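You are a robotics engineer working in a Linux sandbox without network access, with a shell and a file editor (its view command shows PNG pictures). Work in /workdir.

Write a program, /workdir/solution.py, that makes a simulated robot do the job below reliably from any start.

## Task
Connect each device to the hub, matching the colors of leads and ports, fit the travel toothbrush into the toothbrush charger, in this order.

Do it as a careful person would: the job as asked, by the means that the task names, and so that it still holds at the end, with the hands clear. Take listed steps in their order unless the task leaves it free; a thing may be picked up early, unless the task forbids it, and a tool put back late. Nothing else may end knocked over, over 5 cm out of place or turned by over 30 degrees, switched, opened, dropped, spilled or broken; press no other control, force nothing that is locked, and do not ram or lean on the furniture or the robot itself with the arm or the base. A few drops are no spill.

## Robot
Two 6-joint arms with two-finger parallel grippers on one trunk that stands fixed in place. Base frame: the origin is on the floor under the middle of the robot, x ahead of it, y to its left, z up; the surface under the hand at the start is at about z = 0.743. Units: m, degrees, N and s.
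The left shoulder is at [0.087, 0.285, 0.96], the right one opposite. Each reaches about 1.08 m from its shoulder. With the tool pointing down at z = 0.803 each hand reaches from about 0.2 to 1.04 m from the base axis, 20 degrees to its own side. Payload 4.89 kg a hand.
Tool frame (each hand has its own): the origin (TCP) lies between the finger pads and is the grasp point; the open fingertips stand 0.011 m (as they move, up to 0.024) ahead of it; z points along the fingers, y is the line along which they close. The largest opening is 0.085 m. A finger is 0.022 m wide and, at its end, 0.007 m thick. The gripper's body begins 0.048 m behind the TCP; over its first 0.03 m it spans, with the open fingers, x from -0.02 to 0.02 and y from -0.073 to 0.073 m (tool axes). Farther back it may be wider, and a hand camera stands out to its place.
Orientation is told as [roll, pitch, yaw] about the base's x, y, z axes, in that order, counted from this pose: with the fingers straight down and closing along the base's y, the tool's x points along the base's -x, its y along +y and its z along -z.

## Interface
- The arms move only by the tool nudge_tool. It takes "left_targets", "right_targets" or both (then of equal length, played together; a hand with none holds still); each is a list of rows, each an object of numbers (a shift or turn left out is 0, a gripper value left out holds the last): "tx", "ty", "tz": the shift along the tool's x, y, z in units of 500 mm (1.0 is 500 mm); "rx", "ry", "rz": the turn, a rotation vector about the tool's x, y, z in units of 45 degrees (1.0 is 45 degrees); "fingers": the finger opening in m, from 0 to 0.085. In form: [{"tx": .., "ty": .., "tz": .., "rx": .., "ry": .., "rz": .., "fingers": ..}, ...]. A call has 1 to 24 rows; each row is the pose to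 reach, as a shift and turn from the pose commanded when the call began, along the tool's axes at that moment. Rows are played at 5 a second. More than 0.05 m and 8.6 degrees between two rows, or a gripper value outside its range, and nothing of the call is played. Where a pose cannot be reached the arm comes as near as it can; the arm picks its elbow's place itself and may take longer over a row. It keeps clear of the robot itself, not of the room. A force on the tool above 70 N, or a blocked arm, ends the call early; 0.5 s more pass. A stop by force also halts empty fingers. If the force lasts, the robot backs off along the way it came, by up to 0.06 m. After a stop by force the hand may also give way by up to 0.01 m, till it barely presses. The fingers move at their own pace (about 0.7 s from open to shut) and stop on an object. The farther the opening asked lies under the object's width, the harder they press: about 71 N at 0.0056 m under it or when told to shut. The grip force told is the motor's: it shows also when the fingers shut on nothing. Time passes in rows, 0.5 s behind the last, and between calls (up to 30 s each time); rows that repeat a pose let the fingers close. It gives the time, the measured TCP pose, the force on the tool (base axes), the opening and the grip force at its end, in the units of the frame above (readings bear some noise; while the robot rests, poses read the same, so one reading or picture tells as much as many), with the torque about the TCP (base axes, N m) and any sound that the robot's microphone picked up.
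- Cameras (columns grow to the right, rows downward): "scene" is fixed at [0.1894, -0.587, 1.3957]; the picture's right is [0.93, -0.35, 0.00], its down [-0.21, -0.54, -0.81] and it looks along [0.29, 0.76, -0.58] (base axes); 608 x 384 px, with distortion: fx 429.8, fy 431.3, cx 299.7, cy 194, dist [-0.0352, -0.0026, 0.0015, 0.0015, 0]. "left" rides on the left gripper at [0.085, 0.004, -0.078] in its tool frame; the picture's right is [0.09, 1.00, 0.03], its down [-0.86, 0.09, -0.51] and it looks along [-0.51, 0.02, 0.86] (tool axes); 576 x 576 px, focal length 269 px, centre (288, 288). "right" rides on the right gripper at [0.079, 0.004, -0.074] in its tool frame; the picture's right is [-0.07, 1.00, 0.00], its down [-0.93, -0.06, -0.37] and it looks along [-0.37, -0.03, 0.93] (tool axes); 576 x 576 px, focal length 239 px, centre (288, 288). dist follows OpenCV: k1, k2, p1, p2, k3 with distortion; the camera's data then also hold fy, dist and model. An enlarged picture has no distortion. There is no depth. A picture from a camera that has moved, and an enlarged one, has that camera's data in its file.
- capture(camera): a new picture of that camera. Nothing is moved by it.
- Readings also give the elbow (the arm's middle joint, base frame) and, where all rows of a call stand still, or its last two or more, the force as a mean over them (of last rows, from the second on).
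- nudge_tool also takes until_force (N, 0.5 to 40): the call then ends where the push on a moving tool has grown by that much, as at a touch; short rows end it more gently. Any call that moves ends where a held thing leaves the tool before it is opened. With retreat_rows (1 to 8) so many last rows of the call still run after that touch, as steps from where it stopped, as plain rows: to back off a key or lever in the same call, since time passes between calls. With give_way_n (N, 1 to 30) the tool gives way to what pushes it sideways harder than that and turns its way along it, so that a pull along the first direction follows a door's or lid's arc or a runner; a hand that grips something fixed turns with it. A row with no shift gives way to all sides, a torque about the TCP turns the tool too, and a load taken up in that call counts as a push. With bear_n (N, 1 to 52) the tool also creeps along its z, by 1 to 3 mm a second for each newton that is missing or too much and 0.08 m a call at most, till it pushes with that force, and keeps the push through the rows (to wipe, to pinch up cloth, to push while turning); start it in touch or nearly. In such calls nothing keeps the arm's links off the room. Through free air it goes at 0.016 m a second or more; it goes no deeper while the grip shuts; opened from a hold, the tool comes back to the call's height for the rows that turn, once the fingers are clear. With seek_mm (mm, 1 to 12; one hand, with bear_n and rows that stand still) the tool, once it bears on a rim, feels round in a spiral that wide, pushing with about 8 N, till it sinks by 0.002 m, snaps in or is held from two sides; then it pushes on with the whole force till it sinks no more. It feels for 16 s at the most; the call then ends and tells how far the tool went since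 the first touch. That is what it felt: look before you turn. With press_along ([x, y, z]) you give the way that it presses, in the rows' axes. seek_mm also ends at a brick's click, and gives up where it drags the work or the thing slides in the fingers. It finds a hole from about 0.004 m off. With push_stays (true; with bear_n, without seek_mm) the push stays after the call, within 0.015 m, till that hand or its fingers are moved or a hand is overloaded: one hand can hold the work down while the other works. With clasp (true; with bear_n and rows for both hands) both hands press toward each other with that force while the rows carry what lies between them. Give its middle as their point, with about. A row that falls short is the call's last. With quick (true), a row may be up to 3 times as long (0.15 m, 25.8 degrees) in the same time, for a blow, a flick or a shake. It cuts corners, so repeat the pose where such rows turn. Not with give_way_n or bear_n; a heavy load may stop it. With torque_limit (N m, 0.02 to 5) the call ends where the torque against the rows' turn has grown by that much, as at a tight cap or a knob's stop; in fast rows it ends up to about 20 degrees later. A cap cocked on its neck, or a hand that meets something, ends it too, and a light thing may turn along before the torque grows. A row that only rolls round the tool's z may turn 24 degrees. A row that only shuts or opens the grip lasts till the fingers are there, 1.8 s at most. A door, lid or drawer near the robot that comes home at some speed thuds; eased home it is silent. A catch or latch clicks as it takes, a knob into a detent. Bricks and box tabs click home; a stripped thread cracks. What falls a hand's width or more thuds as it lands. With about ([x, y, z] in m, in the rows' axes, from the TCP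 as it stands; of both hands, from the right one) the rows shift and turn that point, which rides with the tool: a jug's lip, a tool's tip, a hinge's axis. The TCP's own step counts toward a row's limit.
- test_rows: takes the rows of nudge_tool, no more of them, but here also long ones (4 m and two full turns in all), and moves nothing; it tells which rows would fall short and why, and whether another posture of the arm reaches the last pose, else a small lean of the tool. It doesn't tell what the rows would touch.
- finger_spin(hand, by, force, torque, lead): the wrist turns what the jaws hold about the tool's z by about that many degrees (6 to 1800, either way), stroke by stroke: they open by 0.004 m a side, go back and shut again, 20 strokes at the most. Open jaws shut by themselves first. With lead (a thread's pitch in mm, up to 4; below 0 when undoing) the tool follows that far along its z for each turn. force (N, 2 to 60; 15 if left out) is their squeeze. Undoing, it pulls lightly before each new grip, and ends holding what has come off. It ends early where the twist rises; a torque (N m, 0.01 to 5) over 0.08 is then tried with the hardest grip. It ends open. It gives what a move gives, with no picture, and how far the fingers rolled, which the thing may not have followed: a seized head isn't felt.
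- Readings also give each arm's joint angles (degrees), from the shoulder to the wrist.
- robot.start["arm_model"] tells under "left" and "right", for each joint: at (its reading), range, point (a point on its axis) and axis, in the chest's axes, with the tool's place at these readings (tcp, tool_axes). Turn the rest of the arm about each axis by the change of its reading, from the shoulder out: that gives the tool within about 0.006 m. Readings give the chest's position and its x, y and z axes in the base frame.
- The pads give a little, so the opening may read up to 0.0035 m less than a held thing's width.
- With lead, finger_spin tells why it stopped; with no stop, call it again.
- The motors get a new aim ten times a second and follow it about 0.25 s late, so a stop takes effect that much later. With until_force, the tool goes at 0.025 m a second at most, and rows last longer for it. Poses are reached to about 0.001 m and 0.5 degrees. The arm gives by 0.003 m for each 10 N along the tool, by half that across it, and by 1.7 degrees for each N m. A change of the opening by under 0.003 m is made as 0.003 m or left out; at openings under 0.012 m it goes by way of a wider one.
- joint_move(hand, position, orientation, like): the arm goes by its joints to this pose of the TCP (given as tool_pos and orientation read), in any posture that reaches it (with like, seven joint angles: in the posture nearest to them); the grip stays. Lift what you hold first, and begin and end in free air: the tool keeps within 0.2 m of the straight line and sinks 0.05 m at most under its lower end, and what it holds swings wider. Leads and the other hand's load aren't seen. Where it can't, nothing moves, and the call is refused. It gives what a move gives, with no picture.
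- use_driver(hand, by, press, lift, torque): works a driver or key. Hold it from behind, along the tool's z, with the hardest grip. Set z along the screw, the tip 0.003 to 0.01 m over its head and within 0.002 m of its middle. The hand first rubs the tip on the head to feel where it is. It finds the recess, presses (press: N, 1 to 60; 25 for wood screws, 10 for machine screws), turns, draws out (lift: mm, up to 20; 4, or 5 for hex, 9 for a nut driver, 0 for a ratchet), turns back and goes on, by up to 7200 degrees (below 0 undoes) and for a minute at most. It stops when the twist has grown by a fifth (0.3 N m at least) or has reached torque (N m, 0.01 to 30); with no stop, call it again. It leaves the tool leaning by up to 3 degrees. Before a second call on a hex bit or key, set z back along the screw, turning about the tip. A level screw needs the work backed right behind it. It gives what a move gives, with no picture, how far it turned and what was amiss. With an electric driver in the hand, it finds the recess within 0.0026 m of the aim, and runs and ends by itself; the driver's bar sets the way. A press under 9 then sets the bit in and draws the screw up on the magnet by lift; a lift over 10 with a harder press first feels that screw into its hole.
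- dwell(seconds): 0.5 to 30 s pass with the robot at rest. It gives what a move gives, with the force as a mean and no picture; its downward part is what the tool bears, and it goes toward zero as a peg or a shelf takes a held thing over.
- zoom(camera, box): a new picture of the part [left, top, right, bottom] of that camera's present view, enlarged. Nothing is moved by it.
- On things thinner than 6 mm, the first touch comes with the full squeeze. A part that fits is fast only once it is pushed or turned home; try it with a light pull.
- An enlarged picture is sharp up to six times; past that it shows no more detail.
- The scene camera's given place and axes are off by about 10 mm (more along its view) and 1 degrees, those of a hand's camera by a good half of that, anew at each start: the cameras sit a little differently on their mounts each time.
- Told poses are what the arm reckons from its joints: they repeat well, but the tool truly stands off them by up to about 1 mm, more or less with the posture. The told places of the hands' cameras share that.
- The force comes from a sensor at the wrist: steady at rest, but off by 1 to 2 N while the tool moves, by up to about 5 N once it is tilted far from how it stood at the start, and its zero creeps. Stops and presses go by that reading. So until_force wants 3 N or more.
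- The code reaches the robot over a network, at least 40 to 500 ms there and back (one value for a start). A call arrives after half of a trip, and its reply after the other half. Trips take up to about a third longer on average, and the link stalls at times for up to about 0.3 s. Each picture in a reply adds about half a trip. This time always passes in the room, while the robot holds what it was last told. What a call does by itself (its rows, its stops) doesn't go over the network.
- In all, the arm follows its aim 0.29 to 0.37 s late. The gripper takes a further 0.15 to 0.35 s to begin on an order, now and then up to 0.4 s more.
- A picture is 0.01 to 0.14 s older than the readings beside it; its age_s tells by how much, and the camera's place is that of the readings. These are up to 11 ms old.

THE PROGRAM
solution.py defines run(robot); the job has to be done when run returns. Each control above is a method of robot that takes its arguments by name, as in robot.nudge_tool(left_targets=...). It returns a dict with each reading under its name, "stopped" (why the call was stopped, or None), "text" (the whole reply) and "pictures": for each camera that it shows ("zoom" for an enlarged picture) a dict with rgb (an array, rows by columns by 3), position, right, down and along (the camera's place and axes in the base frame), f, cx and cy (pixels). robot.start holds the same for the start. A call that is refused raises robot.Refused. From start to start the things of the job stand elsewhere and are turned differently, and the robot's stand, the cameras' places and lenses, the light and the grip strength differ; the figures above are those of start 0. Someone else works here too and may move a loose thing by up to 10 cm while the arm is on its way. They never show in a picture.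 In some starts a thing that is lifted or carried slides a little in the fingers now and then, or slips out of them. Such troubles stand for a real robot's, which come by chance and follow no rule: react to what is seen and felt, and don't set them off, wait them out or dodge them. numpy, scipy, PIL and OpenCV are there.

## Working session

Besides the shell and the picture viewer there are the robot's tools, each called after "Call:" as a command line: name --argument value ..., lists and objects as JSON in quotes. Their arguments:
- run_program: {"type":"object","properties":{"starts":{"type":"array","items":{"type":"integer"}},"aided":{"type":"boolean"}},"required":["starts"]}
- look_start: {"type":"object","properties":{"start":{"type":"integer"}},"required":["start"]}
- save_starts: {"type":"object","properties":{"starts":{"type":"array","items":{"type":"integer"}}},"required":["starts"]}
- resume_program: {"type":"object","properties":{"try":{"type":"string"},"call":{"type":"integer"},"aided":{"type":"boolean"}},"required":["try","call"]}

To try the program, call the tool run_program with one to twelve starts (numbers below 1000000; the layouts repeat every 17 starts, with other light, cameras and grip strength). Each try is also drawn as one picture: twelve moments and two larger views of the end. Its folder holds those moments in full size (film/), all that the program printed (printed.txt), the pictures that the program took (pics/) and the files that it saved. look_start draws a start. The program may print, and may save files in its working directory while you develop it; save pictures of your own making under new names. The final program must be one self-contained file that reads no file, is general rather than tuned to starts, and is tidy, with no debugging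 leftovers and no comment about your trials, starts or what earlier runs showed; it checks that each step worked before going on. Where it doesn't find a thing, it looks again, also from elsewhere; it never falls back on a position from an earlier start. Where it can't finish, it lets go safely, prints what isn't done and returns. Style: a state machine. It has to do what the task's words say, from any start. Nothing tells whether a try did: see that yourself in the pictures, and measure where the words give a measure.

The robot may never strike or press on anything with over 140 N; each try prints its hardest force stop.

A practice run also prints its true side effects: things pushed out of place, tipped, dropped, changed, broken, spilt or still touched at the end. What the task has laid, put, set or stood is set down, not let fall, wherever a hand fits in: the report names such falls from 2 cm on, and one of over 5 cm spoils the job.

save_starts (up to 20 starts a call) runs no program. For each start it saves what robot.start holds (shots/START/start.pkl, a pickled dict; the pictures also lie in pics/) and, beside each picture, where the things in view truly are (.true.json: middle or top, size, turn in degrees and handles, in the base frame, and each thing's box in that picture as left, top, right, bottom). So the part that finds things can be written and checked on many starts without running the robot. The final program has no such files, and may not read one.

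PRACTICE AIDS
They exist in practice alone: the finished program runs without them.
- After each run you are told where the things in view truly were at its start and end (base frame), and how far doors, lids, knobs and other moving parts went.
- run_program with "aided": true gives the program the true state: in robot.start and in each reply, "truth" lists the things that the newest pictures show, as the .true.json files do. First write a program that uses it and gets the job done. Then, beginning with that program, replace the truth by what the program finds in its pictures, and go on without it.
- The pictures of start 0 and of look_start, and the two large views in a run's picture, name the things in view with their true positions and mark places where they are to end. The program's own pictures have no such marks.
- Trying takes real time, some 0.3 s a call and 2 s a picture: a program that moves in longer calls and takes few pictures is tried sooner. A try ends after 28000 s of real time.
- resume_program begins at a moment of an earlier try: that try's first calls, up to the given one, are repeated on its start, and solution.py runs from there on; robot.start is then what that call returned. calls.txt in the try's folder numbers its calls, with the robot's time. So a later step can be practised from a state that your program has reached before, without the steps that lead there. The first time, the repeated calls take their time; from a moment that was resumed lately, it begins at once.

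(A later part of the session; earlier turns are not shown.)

Call:
run_program --starts '[25,31,36,37,38,40,42,43]' --aided true

```text
start 25: the program ran to its end; ended at 1635 s after 627 calls; force stops 0; side effects: none; picture: runs/019_start25/film.png
truly, at the start (base frame, m): green lead middle [0.446, 0.149, 0.743]; green flat plug middle [0.57, 0.222, 0.746], turned -108.0 degrees; green round plug middle [0.548, 0.028, 0.746], turned -107.0 degrees; orange lead middle [0.319, -0.267, 0.737]; orange flat plug middle [0.353, -0.123, 0.746], turned -92.0 degrees; orange round plug middle [0.468, -0.417, 0.746], turned -128.0 degrees; blue lead middle [0.464, 0.037, 0.742]; blue flat plug middle [0.577, 0.124, 0.746], turned -105.0 degrees; blue round plug middle [0.562, -0.106, 0.746], turned -111.0 degrees; travel toothbrush middle [0.537, -0.35, 0.825], turned -104.0 degrees; toothbrush charger top [0.691, 0.102, 0.786], turned -95.0 degrees
truly, at the end (base frame, m): green lead middle [0.547, 0.003, 0.749]; green flat plug middle [0.631, -0.068, 0.764], turned -96.0 degrees; green round plug middle [0.644, 0.107, 0.765], turned -95.0 degrees; orange lead middle [0.543, 0.095, 0.764]; orange flat plug middle [0.635, -0.022, 0.764], turned -95.0 degrees; orange round plug middle [0.655, 0.236, 0.765], turned -94.0 degrees; blue lead middle [0.517, -0.146, 0.752]; blue flat plug middle [0.626, -0.113, 0.764], turned -99.0 degrees; blue round plug middle [0.613, -0.252, 0.765], turned -95.0 degrees; travel toothbrush middle [0.691, 0.103, 0.871], turned 47.0 degrees; toothbrush charger top [0.691, 0.102, 0.786], turned -95.0 degrees
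CARRY_PLUG: the thing was held up on its way
LAY_PLUG: injected drop
CARRY_PLUG: the thing was held up on its way
PICK_PLUG: the fingers did not close on the thing alone
CARRY_PLUG: injected drop
SEAT_BRUSH: injected drop
CHECK_PORTS: the blue round plug has come out of its port
SEAT_BRUSH: injected drop
PARK_BRUSH: the thing was held up on its way

start 31: the program ran to its end; ended at 1445 s after 517 calls; force stops 0; side effects: none; picture: runs/019_start31/film.png
truly, at the start (base frame, m): green lead middle [0.268, 0.275, 0.744]; green flat plug middle [0.31, 0.419, 0.748], turned -56.0 degrees; green round plug middle [0.417, 0.262, 0.748], turned -56.0 degrees; orange lead middle [0.37, -0.234, 0.744]; orange flat plug middle [0.447, -0.087, 0.748], turned -34.0 degrees; orange round plug middle [0.498, -0.287, 0.748], turned -70.0 degrees; blue lead middle [0.397, 0.19, 0.745]; blue flat plug middle [0.53, 0.201, 0.748], turned -153.0 degrees; blue round plug middle [0.4, 0.009, 0.748], turned -147.0 degrees; travel toothbrush middle [0.46, -0.208, 0.824], turned -91.0 degrees; toothbrush charger top [0.572, 0.274, 0.787], turned -84.0 degrees
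truly, at the end (base frame, m): green lead middle [0.443, 0.177, 0.752]; green flat plug middle [0.543, 0.094, 0.767], turned -84.0 degrees; green round plug middle [0.526, 0.268, 0.766], turned -84.0 degrees; orange lead middle [0.45, 0.248, 0.755]; orange flat plug middle [0.537, 0.143, 0.767], turned -85.0 degrees; orange round plug middle [0.512, 0.398, 0.766], turned -84.0 degrees; blue lead middle [0.439, -0.03, 0.751]; blue flat plug middle [0.548, 0.046, 0.767], turned -85.0 degrees; blue round plug middle [0.565, -0.089, 0.766], turned -84.0 degrees; travel toothbrush middle [0.573, 0.274, 0.87], turned -142.0 degrees; toothbrush charger top [0.572, 0.274, 0.787], turned -84.0 degrees
CARRY_PLUG: injected drop
LAY_PLUG: injected drop
SEAT_BRUSH: injected drop
SEAT_BRUSH: injected drop
CHECK_PORTS: the green round plug has come out of its port

start 36: the program ran to its end; ended at 1209 s after 471 calls; force stops 0; side effects: none; picture: runs/019_start36/film.png
truly, at the start (base frame, m): green lead middle [0.478, 0.273, 0.751]; green flat plug middle [0.641, 0.334, 0.754], turned -99.0 degrees; green round plug middle [0.532, 0.179, 0.755], turned -75.0 degrees; orange lead middle [0.464, -0.222, 0.751]; orange flat plug middle [0.562, -0.129, 0.754], turned -96.0 degrees; orange round plug middle [0.58, -0.281, 0.755], turned -59.0 degrees; blue lead middle [0.505, 0.109, 0.751]; blue flat plug middle [0.602, 0.223, 0.754], turned -80.0 degrees; blue round plug middle [0.637, 0.036, 0.755], turned -80.0 degrees; travel toothbrush middle [0.714, -0.3, 0.838], turned -74.0 degrees; toothbrush charger top [0.745, 0.2, 0.798], turned -88.0 degrees
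truly, at the end (base frame, m): green lead middle [0.629, 0.159, 0.76]; green flat plug middle [0.707, 0.024, 0.772], turned -90.0 degrees; green round plug middle [0.695, 0.198, 0.775], turned -87.0 degrees; orange lead middle [0.635, 0.155, 0.767]; orange flat plug middle [0.705, 0.069, 0.772], turned -88.0 degrees; orange round plug middle [0.689, 0.328, 0.775], turned -87.0 degrees; blue lead middle [0.608, -0.052, 0.759]; blue flat plug middle [0.709, -0.023, 0.772], turned -88.0 degrees; blue round plug middle [0.71, -0.162, 0.775], turned -88.0 degrees; travel toothbrush middle [0.746, 0.199, 0.888], turned 167.0 degrees; toothbrush charger top [0.745, 0.2, 0.798], turned -88.0 degrees
CARRY_PLUG: injected drop
CARRY_PLUG: injected drop
SEAT_BRUSH: injected drop
SEAT_BRUSH: injected drop

start 37: the program ran to its end; ended at 1267 s after 464 calls; force stops 0; side effects: none; picture: runs/019_start37/film.png
truly, at the start (base frame, m): green lead middle [0.374, 0.366, 0.733]; green flat plug middle [0.487, 0.441, 0.737], turned -108.0 degrees; green round plug middle [0.481, 0.228, 0.737], turned -123.0 degrees; orange lead middle [0.341, 0.025, 0.734]; orange flat plug middle [0.475, 0.09, 0.737], turned -111.0 degrees; orange round plug middle [0.41, -0.14, 0.737], turned -142.0 degrees; blue lead middle [0.36, -0.018, 0.733]; blue flat plug middle [0.354, 0.179, 0.737], turned -3.0 degrees; blue round plug middle [0.472, -0.047, 0.737], turned -20.0 degrees; travel toothbrush middle [0.689, -0.238, 0.815], turned -97.0 degrees; toothbrush charger top [0.583, 0.244, 0.777], turned -88.0 degrees
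truly, at the end (base frame, m): green lead middle [0.429, 0.152, 0.765]; green flat plug middle [0.541, 0.067, 0.757], turned -88.0 degrees; green round plug middle [0.535, 0.242, 0.755], turned -87.0 degrees; orange lead middle [0.454, 0.22, 0.745]; orange flat plug middle [0.539, 0.117, 0.757], turned -88.0 degrees; orange round plug middle [0.53, 0.371, 0.756], turned -87.0 degrees; blue lead middle [0.43, -0.055, 0.74]; blue flat plug middle [0.543, 0.017, 0.757], turned -88.0 degrees; blue round plug middle [0.551, -0.118, 0.755], turned -87.0 degrees; travel toothbrush middle [0.582, 0.243, 0.861], turned 173.0 degrees; toothbrush charger top [0.583, 0.244, 0.777], turned -88.0 degrees
CARRY_PLUG: injected drop
CARRY_PLUG: injected drop
SEAT_BRUSH: injected drop
SEAT_BRUSH: injected drop

start 38: the program ran to its end; ended at 1464 s after 526 calls; force stops 0; side effects: none; picture: runs/019_start38/film.png
truly, at the start (base frame, m): green lead middle [0.321, 0.315, 0.735]; green flat plug middle [0.478, 0.371, 0.741], turned -91.0 degrees; green round plug middle [0.394, 0.216, 0.741], turned -114.0 degrees; orange lead middle [0.419, -0.057, 0.737]; orange flat plug middle [0.568, -0.034, 0.742], turned -122.0 degrees; orange round plug middle [0.471, -0.197, 0.741], turned -121.0 degrees; blue lead middle [0.435, 0.071, 0.738]; blue flat plug middle [0.488, 0.213, 0.741], turned -59.0 degrees; blue round plug middle [0.584, 0.049, 0.741], turned -59.0 degrees; travel toothbrush middle [0.611, -0.127, 0.818], turned -74.0 degrees; toothbrush charger top [0.653, 0.332, 0.78], turned -87.0 degrees
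truly, at the end (base frame, m): green lead middle [0.519, 0.232, 0.746]; green flat plug middle [0.611, 0.154, 0.762], turned -88.0 degrees; green round plug middle [0.606, 0.329, 0.76], turned -86.0 degrees; orange lead middle [0.496, 0.334, 0.753]; orange flat plug middle [0.608, 0.207, 0.761], turned -87.0 degrees; orange round plug middle [0.599, 0.459, 0.759], turned -86.0 degrees; blue lead middle [0.502, 0.03, 0.744]; blue flat plug middle [0.614, 0.101, 0.762], turned -87.0 degrees; blue round plug middle [0.626, -0.03, 0.758], turned -87.0 degrees; travel toothbrush middle [0.655, 0.331, 0.864], turned 145.0 degrees; toothbrush charger top [0.653, 0.332, 0.78], turned -87.0 degrees
CARRY_PLUG: injected drop
CARRY_PLUG: injected drop
SEAT_BRUSH: injected drop
PARK_BRUSH: injected drop
CHECK_PORTS: the blue round plug has come out of its port

start 40: the program ran to its end; ended at 1215 s after 478 calls; force stops 0; side effects: none; picture: runs/019_start40/film.png
truly, at the start (base frame, m): green lead middle [0.363, 0.319, 0.75]; green flat plug middle [0.498, 0.395, 0.754], turned -90.0 degrees; green round plug middle [0.454, 0.193, 0.754], turned -112.0 degrees; orange lead middle [0.299, -0.14, 0.747]; orange flat plug middle [0.381, 0.016, 0.754], turned -54.0 degrees; orange round plug middle [0.421, -0.203, 0.754], turned -70.0 degrees; blue lead middle [0.36, -0.043, 0.751]; blue flat plug middle [0.43, 0.098, 0.754], turned -52.0 degrees; blue round plug middle [0.501, -0.143, 0.754], turned -86.0 degrees; travel toothbrush middle [0.766, -0.231, 0.829], turned -112.0 degrees; toothbrush charger top [0.613, 0.184, 0.793], turned -84.0 degrees
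truly, at the end (base frame, m): green lead middle [0.495, 0.057, 0.762]; green flat plug middle [0.586, 0.005, 0.772], turned -84.0 degrees; green round plug middle [0.567, 0.179, 0.771], turned -84.0 degrees; orange lead middle [0.476, 0.194, 0.773]; orange flat plug middle [0.58, 0.052, 0.772], turned -85.0 degrees; orange round plug middle [0.553, 0.308, 0.773], turned -84.0 degrees; blue lead middle [0.483, -0.106, 0.757]; blue flat plug middle [0.59, -0.041, 0.772], turned -84.0 degrees; blue round plug middle [0.606, -0.179, 0.772], turned -84.0 degrees; travel toothbrush middle [0.612, 0.184, 0.874], turned 93.0 degrees; toothbrush charger top [0.613, 0.184, 0.793], turned -84.0 degrees
CARRY_PLUG: injected drop
CARRY_PLUG: injected drop
SEAT_BRUSH: injected drop
PARK_BRUSH: injected drop

start 42: the program ran to its end; ended at 1322 s after 505 calls; force stops 1, the hardest at 70 N; side effects: none; picture: runs/019_start42/film.png
truly, at the start (base frame, m): green lead middle [0.446, 0.149, 0.743]; green flat plug middle [0.57, 0.222, 0.746], turned -107.0 degrees; green round plug middle [0.547, 0.028, 0.746], turned -106.0 degrees; orange lead middle [0.318, -0.271, 0.737]; orange flat plug middle [0.353, -0.124, 0.746], turned -89.0 degrees; orange round plug middle [0.468, -0.417, 0.746], turned -125.0 degrees; blue lead middle [0.464, 0.037, 0.742]; blue flat plug middle [0.577, 0.124, 0.746], turned -105.0 degrees; blue round plug middle [0.562, -0.106, 0.746], turned -111.0 degrees; travel toothbrush middle [0.537, -0.35, 0.825], turned -104.0 degrees; toothbrush charger top [0.691, 0.102, 0.786], turned -95.0 degrees
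truly, at the end (base frame, m): green lead middle [0.544, 0.027, 0.751]; green flat plug middle [0.631, -0.068, 0.764], turned -96.0 degrees; green round plug middle [0.644, 0.106, 0.765], turned -94.0 degrees; orange lead middle [0.539, 0.105, 0.762]; orange flat plug middle [0.635, -0.022, 0.764], turned -96.0 degrees; orange round plug middle [0.655, 0.236, 0.765], turned -94.0 degrees; blue lead middle [0.506, -0.16, 0.75]; blue flat plug middle [0.626, -0.113, 0.764], turned -97.0 degrees; blue round plug middle [0.613, -0.252, 0.765], turned -95.0 degrees; travel toothbrush middle [0.69, 0.103, 0.871], turned -160.0 degrees; toothbrush charger top [0.691, 0.102, 0.786], turned -95.0 degrees
PARK_BRUSH: the thing was held up on its way
CARRY_PLUG: injected drop
LAY_PLUG: the thing was held up on its way
CARRY_PLUG: injected drop
LAY_PLUG: the thing was held up on its way
SEAT_BRUSH: injected drop
PARK_BRUSH: injected drop
SEAT_BRUSH: the thing was held up on its way
PARK_BRUSH: the thing was held up on its way

start 43: the program ran to its end; ended at 1545 s after 606 calls; force stops 0; side effects: none; picture: runs/019_start43/film.png
truly, at the start (base frame, m): green lead middle [0.457, 0.155, 0.736]; green flat plug middle [0.521, 0.268, 0.74], turned -64.0 degrees; green round plug middle [0.608, 0.145, 0.74], turned -62.0 degrees; orange lead middle [0.301, -0.156, 0.732]; orange flat plug middle [0.428, -0.023, 0.74], turned -55.0 degrees; orange round plug middle [0.389, -0.249, 0.74], turned -74.0 degrees; blue lead middle [0.385, -0.05, 0.736]; blue flat plug middle [0.52, 0.04, 0.74], turned -88.0 degrees; blue round plug middle [0.463, -0.08, 0.74], turned -48.0 degrees; travel toothbrush middle [0.725, -0.361, 0.818], turned -94.0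 degrees; toothbrush charger top [0.677, 0.09, 0.78], turned -95.0 degrees
truly, at the end (base frame, m): green lead middle [0.543, -0.006, 0.745]; green flat plug middle [0.612, -0.079, 0.76], turned -97.0 degrees; green round plug middle [0.63, 0.095, 0.759], turned -95.0 degrees; orange lead middle [0.574, 0.059, 0.746]; orange flat plug middle [0.616, -0.03, 0.76], turned -95.0 degrees; orange round plug middle [0.642, 0.224, 0.759], turned -94.0 degrees; blue lead middle [0.51, -0.146, 0.743]; blue flat plug middle [0.607, -0.128, 0.759], turned -97.0 degrees; blue round plug middle [0.595, -0.263, 0.759], turned -96.0 degrees; travel toothbrush middle [0.677, 0.089, 0.865], turned -82.0 degrees; toothbrush charger top [0.677, 0.09, 0.78], turned -95.0 degrees
CARRY_PLUG: injected drop
LAY_PLUG: injected drop
PUSH_PLUG: the thing was held up on its way
LAY_PLUG: the thing was held up on its way
SEAT_BRUSH: injected drop
SEAT_BRUSH: injected drop
SEAT_BRUSH: there is no clear way to carry the thing
PARK_BRUSH: there is no clear way to carry the thing
CHECK_PORTS: the green round plug has come out of its port
```

```bash
cd /workdir && ls && ls runs | tail -30 && cat sb lg && wc -l src/*
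```

```text
an1.py
an2.py
an3.py
an4.py
an5.py
build.py
cal.pkl
calls.py
dev_head.py
dev_tail.py
devsol.py
dry.py
dump
dump.py
e.py
ed.py
inject.py
job_stage1.py
lay.py
lg
lib0.py
mkexp.py
mont.py
mont2.py
off.py
pics
pics.py
replay.py
runs
sb
shots
showfits.py
solution.py
src
st.py
start0
t1.py
t10.py
t11.py
t12.py
t2.py
t3.py
t4.py
t5.py
t6.py
t7.py
t8.py
t9.py
tile.py
tr.py
tune.py
v
015_start14
015_start15
015_start19
015_start21
015_start23
015_start26
015_start5
015_start7
016_start10
016_start18
016_start23
016_start25
016_start28
016_start29
016_start31
016_start32
017_start18
018_start18
019_start25
019_start31
019_start36
019_start37
019_start38
019_start40
019_start42
019_start43
devsol_014.py
devsol_015.py
devsol_016.py
devsol_019.py
#!/bin/bash
# sb RUN [before] [max]: context of each setback
./lg $1 0 9999 'survey|miss|brush|== ' | grep -m${3:-20} -B${2:-6} SETBACK
#!/bin/bash
# lg RUN FROM TO [extra exclusion regex]
awk -v a=$2 -v b=$3 '{n=substr($1,2)+0; if(n>=a&&n<=b)print}' runs/$1/log.txt | grep -Ev "so far|cand|brush guess|shows|== (SURVEY|CHOOSE|RECOVER|CARRY_PLUG|PUSH_PLUG|FIND_BRUSH)|brush margin|ranks${4:+|$4}" | sed -E 's/the force on the tool changed.*/force/; s/ ylr//g; s/ [0-9]+s\]/]/; s/, /,/g; s/ tilt 90//' | cut -c1-200
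  190 src/1_base.py
  308 src/2_vision.py
  208 src/3_hand.py
  222 src/4_scene.py
  140 src/5_find.py
  294 src/6_survey.py
  135 src/7_plan.py
  389 src/8_handle.py
  271 src/9_job.py
 2157 total
```

```bash
cd /workdir && cat src/1_base.py src/3_hand.py
```

```text
"""Wire three devices to a charging hub by colour, then stand the toothbrush in its charger.

Poses are 4x4 matrices in the base frame with x ahead, y to the left and z up; lengths are in
metres and angles in degrees. A hand's z points from its fingers to its wrist and its x away
from its camera. A plug's x points to its nose, a port's x into its device. The "row" frame
lies on the table, under the middle of the hub's front face.
"""
import functools
import itertools
from collections import Counter, defaultdict
from dataclasses import dataclass, field, replace
from enum import Enum, auto

import cv2
import numpy as np
from scipy import ndimage
from scipy.spatial import cKDTree
from scipy.spatial.transform import Rotation
from scipy.special import expit

# Hue and least saturation of each lead colour.
COLOURS = {"orange": (23, 0.33), "green": (132, 0.2), "blue": (219, 0.3)}
FLAT, ROUND = KINDS = ("flat", "round")
PLUGS = list(itertools.product(COLOURS, KINDS))

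# Nominal sizes; the scale of each thing is measured.
STRIPE_SIZE = (0.030, 0.007)
STRIPE_HEIGHT = 0.0108
PORT_ABOVE_STRIPE = 0.0152
HUB_PORT_PITCH = 0.050
PLUG_LENGTH = 0.028
PLUG_HEIGHT = 0.013
PLUG_WIDTH = {FLAT: 0.017, ROUND: 0.013}
PLUG_NOSE = 0.010
PLUG_TAIL = 0.024
BRUSH_RADIUS = 0.0144
NECK_RADIUS = 0.0045
BRUSH_HANDLE = 0.100
BRUSH_LENGTH = 0.175
BAND_HEIGHT, BAND_LENGTH = 0.071, 0.030
BRUSH_COLOUR = "green"
CUP_DEPTH_IN_DEVICE = 0.036
CUP_FLOOR, CUP_RIM = 0.049, 0.071
CUP_RADII = (0.0155, 0.021)

# Rough table height in the base frame, and the table's extent in the row frame.
TABLE_GUESS = 0.743
TABLE_FRONT, TABLE_BACK, TABLE_SIDE = -0.31, 0.39, 0.64
# With its grasp point this high above the table, a hand passes over everything.
SAFE_HEIGHT = 0.26
SURVEY_HEIGHT = 0.42

X, Y, Z = np.eye(3)


class Setback(Exception):
    """A step did not work out; the job recovers and looks again."""


def name_of(key):
    return "{} {} plug".format(*key)


def partner_of(key):
    return key[0], ROUND if key[1] == FLAT else FLAT


# --------------------------------------------------------------------------------- geometry

def frame(origin=(0, 0, 0), yaw=0.0, lean=0.0, roll=0.0):
    """A pose, or an array of poses; a positive lean lifts the x axis."""
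    origin = np.asarray(origin, float)
    _, roll, lean, yaw = np.broadcast_arrays(origin[..., 0], roll, lean, yaw)
    euler = np.stack([roll, -lean, yaw], -1).reshape(-1, 3)
    pose = np.zeros(yaw.shape + (4, 4))
    turn = Rotation.from_euler("xyz", euler, degrees=True).as_matrix()
    pose[..., :3, :3] = turn.reshape(yaw.shape + (3, 3))
    pose[..., :3, 3] = origin
    pose[..., 3, 3] = 1
    return pose


def angles(pose):
    """Yaw, lean and roll of a pose."""
    lean = np.arcsin(np.clip(pose[2, 0], -1, 1))
    return np.degrees([np.arctan2(pose[1, 0], pose[0, 0]), lean,
                       np.arctan2(pose[2, 1], pose[2, 2])])


def tilt_of(pose):
    """The angle between a pose's z and the vertical."""
    return np.degrees(np.arccos(np.clip(pose[2, 2], -1, 1)))


def small_motion(values):
    """The pose made of a shift and a rotation vector in degrees."""
    pose = np.eye(4)
    pose[:3, :3] = cv2.Rodrigues(np.radians(np.asarray(values[3:6], float)))[0]
    pose[:3, 3] = values[:3]
    return pose


def shifted(pose, shift):
    moved = pose.copy()
    moved[..., :3, 3] += shift
    return moved


def at_height(pose, z):
    return shifted(pose, Z * (z - pose[2, 3]))


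def inverse(pose):
    return np.linalg.inv(pose)


def place(pose):
    return pose[..., :3, 3]


def to_world(pose, points):
    return np.asarray(points) @ pose[:3, :3].T + pose[:3, 3]


def to_local(pose, points):
    return (np.asarray(points) - pose[:3, 3]) @ pose[:3, :3]


def length(vectors):
    return np.linalg.norm(vectors, axis=-1)


def unit(vectors):
    return vectors / np.maximum(length(vectors), 1e-12)[..., None]


def direction(yaw):
    yaw = np.radians(yaw)
    return np.stack([np.cos(yaw), np.sin(yaw), 0 * yaw], -1)


def bearing(vectors):
    return np.degrees(np.arctan2(vectors[..., 1], vectors[..., 0]))


def wrap(angle):
    return (angle + 180) % 360 - 180


def lattice(xs, ys, zs):
    """All points with these coordinates; axes with a single value are dropped."""
    return np.squeeze(np.stack(np.meshgrid(xs, ys, zs, indexing="ij"), -1)).astype(float)


def resample(line, count):
    """So many evenly spaced points along a polyline."""
    along = np.r_[0, np.cumsum(length(np.diff(line, axis=0)))]
    stations = np.linspace(0, along[-1], count)
    return np.stack([np.interp(stations, along, column) for column in line.T], -1)


class Box:
    """A solid box between two corners of a frame."""

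    def __init__(self, pose, low, high, scale=1.0):
        low, high = np.multiply(low, scale), np.multiply(high, scale)
        self.pose = pose @ frame((low + high) / 2)
        self.half = (high - low) / 2

    def corners(self):
        return to_world(self.pose, lattice(*[(-h, h) for h in self.half]).reshape(-1, 3))

    def distance(self, points):
        excess = np.abs(to_local(self.pose, points)) - self.half
        return length(np.maximum(excess, 0)) + np.minimum(excess.max(-1), 0)

    def hides(self, points, eye):
        start = to_local(self.pose, points)
        ray = to_local(self.pose, eye) - start + 1e-12
        cuts = np.sort([(-self.half - start) / ray, (self.half - start) / ray], axis=0)
        return np.maximum(cuts[0].max(-1), 0) < np.minimum(cuts[1].min(-1), 1)


def hidden(boxes, points, eye):
    covered = np.zeros(np.shape(points)[:-1], bool)
    for box in boxes:
        covered |= box.hides(points, eye)
    return covered


# ------------------------------------------------------------------------------------ hands

TOOL_AXES = np.array([-1, 1, -1])
FULLY_OPEN = 0.085
PAD_HALF_WIDTH = 0.011
FAST, SLOW, CREEP = 0.04, 0.015, 0.002
ROWS_PER_CALL = 22
# The force reading drifts as the hand turns, so a call that watches it turns only so far.
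GUARDED_TURN_PER_CALL = 45


def finger_reach(opening):
    """How far the fingertips stand beyond the grasp point."""
    return 0.024 - 0.013 * (opening / FULLY_OPEN) ** 3


def balls(start, end, count, radius):
    """A line of spheres, as rows of x, y, z and radius."""
    return np.c_[np.linspace(start, end, count), np.full(count, radius)]


def gripper_spheres(opening):
    """Spheres that fill the gripper and wrist, in the hand's frame."""
    half, tip, share = opening / 2, -finger_reach(opening), opening / FULLY_OPEN
    pad, knuckle = half + 0.0033, (0.005, 0.058 + 0.005 * share, 0.066 + 0.02 * share)
    quarter = np.vstack([
        balls((0.0077, pad, tip + 0.0033), (0.0077, pad, tip + 0.036), 6, 0.0034),
        (0.002, pad, tip + 0.0033, 0.0034),
        balls((0.002, half + 0.008, tip + 0.012), (0.002, half + 0.008, tip + 0.036), 4, 0.006),
        balls((0.005, half + 0.009, tip + 0.046), (0.005, half + 0.018, tip + 0.048), 2, 0.009),
        balls((0.005, half + 0.026, tip + 0.05), knuckle, 5, 0.010),
        balls((0.009, half + 0.007, tip + 0.064), (0.009, 0.013, 0.07), 3, 0.011),
        balls((0, 0.015, 0.068), (0, 0.022, 0.09), 2, 0.023),
        balls((0.024, 0.006, 0.112), (0.006, 0.024, 0.112), 2, 0.018),
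    ])
    mirrored = [quarter * (x, y, 1, 1) for x in (-1, 1) for y in (-1, 1)]
    return np.vstack(mirrored + [
        balls((0, 0, 0.135), (0, 0, 0.27), 5, 0.046),
        balls((0.044, -0.008, 0.092), (0.044, 0.008, 0.092), 2, 0.017),
        balls((0.044, -0.008, 0.11), (0.044, 0.008, 0.11), 2, 0.017),
    ])


class Linkage:
    """Closed-form model of an arm in its elbow-up posture."""

    def __init__(self, model, chest):
        points = np.array(model["point"]) + chest
        side = np.array(model["axis"][1])
        tcp, tool = np.array(model["tcp"]) + chest, np.array(model["tool_axes"])[2]
        self.base = points[0]
        self.hand_length = (tcp - points[5]) @ tool
        wrist = tcp - self.hand_length * tool
        self.offset = (wrist - self.base) @ side
        joints = np.array([points[1], points[3], points[4], wrist])
        self.upper, self.fore, self.wrist_length = length(np.cross(np.diff(joints, axis=0), side))

    def heading(self, poses):
        """Bearing of the plane in which the arm folds."""
        out = (place(poses) + self.hand_length * poses[..., :3, 2] - self.base)[..., :2]
        return bearing(out) - np.degrees(np.arcsin(np.clip(self.offset / length(out), -1, 1)))

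    def solve(self, poses):
        """For hand poses: whether each is reached, its wrist twist, and spheres along the arm."""
        ahead, up = poses[:, :3, 0], poses[:, :3, 2]
        wrist = place(poses) + self.hand_length * up
        side = direction(self.heading(poses) + 90)
        link = unit(np.cross(side, up))
        bend = wrist - self.wrist_length * link
        cuff = bend - self.offset * side
        span = length(cuff - self.base)
        twist = np.degrees(np.arctan2((np.cross(link, ahead) * up).sum(1), (link * ahead).sum(1)))
        reached = ((span > 0.162) & (span < 0.985 * (self.upper + self.fore))
                   & (length((wrist - self.base)[:, :2]) > abs(self.offset) + 0.025)
                   & (np.abs((side * up).sum(1)) < 0.94) & (np.abs(twist) < 166))
        out = unit(cuff - self.base)
        along = (span ** 2 + self.upper ** 2 - self.fore ** 2) / (2 * span)
        rise = np.sqrt(np.maximum(self.upper ** 2 - along ** 2, 0))
        elbow = self.base + out * along[:, None] + np.cross(out, side) * rise[:, None]
        centres = np.concatenate([np.linspace(wrist, bend - 0.02 * link, 4),
                                  np.linspace(bend, cuff - 0.15 * self.offset * side, 4),
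                                  np.linspace(cuff, elbow, 8)])
        return reached, twist, np.moveaxis(centres, 0, 1)


class Hand:
    """One arm with its gripper and camera."""
    ARM_RADIUS = 0.055
    ARM_OVER_TABLE = 0.08
    SHOULDER_SWEEP = 0.22

    def __init__(self, robot, side):
        self.robot, self.side = robot, side
        self.outward = 1 if side == "left" else -1
        self.linkage = Linkage(robot.start["arm_model"][side], robot.start["chest position"])
        # Found by calibration: the arm's offset against the other, and the camera's on its mount.
        self.bias = np.zeros(3)
        self.mount_error = np.eye(4)
        self.reply = robot.start
        picture = robot.start["pictures"][side]
        self.told_mount = inverse(self.pose) @ camera_pose(picture)
        self.focal, self.size = picture["f"], picture["rgb"].shape[0]

    @property
    def pose(self):
        roll, pitch, yaw = self.reply[self.side + "_orientation"]
        return frame(self.reply[self.side + "_tool_pos"] + self.bias, yaw, -pitch, roll)

    @property
    def opening(self):
        return min(max(self.reply[self.side + "_grip_width"], 0.0), FULLY_OPEN)

    @property
    def force(self):
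        return np.array(self.reply[self.side + "_ft_force"])

    @property
    def mount(self):
        return self.told_mount @ self.mount_error

    def heard(self, *sounds):
        lines = [line for line in self.reply["text"].splitlines() if line.startswith("heard")]
        return any(sound in line for line in lines for sound in sounds)

    def spheres(self, opening):
        camera = to_world(self.mount, -0.02 * Z)
        return np.vstack([gripper_spheres(opening), (*camera, 0.03),
                          balls(camera, (-0.035, 0, 0.12), 4, 0.012)])

    def pads(self):
        """The finger pads as they stand now."""
        half, tip = self.opening / 2, -finger_reach(self.opening)
        return [Box(self.pose, (-PAD_HALF_WIDTH, y, tip), (PAD_HALF_WIDTH, y + 0.007, tip + 0.04))
                for y in (half + 0.0003, -half - 0.0073)]

    def with_eye_at(self, eye, yaw, lean, roll=0.0):
        """The pose that puts the camera at a place."""
        pose = frame(eye, yaw, lean, roll)
        return shifted(pose, -pose[..., :3, :3] @ place(self.mount))

    def path(self, waypoints, step):
        """Poses at most a step apart along straight lines, within the wrist's range of twist."""
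        corners = []
        for pose in waypoints:
            yaw, lean, roll = angles(pose)
            heading = self.linkage.heading(pose)
            corners.append(np.r_[place(pose), heading + wrap(yaw - heading), lean, roll])
        legs = []
        for start, end in zip(corners, corners[1:]):
            turn = min(7.0, 400 * step)
            count = max(length((end - start)[:3]) / step, np.abs(end - start)[3:].sum() / turn, 1)
            legs += [np.linspace(start, end, int(np.ceil(count)) + 1)[1:], end[None]]
        values = np.vstack(legs)
        return frame(values[:, :3], *values[:, 3:].T)

    def play(self, motions, fingers=None, **options):
        """Run rows, given as poses in the hand's own frame; False if the call was stopped."""
        rows = []
        for motion in motions:
            turn = Rotation.from_matrix(motion[:3, :3]).as_rotvec(degrees=True)
            values = np.r_[place(motion) * TOOL_AXES / 0.5, turn * TOOL_AXES / 45]
            rows.append(dict(zip(("tx", "ty", "tz", "rx", "ry", "rz"), values.tolist())))
            if fingers is not None:
                rows[-1]["fingers"] = float(fingers)
        self.reply = self.robot.nudge_tool(**{self.side + "_targets": rows}, **options)
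        return not self.reply["stopped"]

    def move(self, goals, step=FAST, fingers=None, **options):
        """Move through poses; False if a call was stopped on the way."""
        poses = self.path([self.pose, *goals], step)
        shares = np.full(len(poses), 1 / ROWS_PER_CALL)
        if "until_force" in options:
            turns = Rotation.from_matrix((inverse(poses[:-1]) @ poses[1:])[:, :3, :3]).magnitude()
            shares[1:] = np.maximum(shares[1:], np.degrees(turns) / GUARDED_TURN_PER_CALL)
        calls = np.floor((np.cumsum(shares) - shares / 2) / shares.sum() * np.ceil(shares.sum()))
        for chunk in np.split(poses, 1 + np.flatnonzero(np.diff(calls))):
            if not self.play(inverse(self.pose) @ [*chunk, chunk[-1]], fingers, **options):
                return False
        return True

    def go(self, goals, step=FAST, fingers=None, **options):
        """Move through poses and insist on arriving."""
        if not self.move(goals, step, fingers, **options):
            raise Setback(f"the {self.side} hand was {self.reply['stopped']}")
        if length(place(self.pose) - place(goals[-1])) > 0.01:
            raise Setback(f"the {self.side} hand fell short of its goal")

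    def grip(self, opening):
        self.play([np.eye(4)] * 2, opening)

    def squeeze(self):
        """Shut the fingers; True if there is something between them."""
        self.grip(0.0)
        return self.opening > 0.0006

    def capture(self):
        return View(self, self.robot.capture(camera=self.side)["pictures"][self.side])

    def zoom(self, target, radius):
        """An enlarged view of what lies within a radius of the target."""
        local = to_local(self.pose @ self.mount, target)
        scale = self.focal / max(local[2], 0.02)
        half = int(np.clip(radius * scale, self.size / 12, self.size / 2))
        middle = np.clip(self.size / 2 + scale * local[:2], half, self.size - half).astype(int)
        box = np.r_[middle - half, middle + half].tolist()
        return View(self, self.robot.zoom(camera=self.side, box=box)["pictures"]["zoom"])
```

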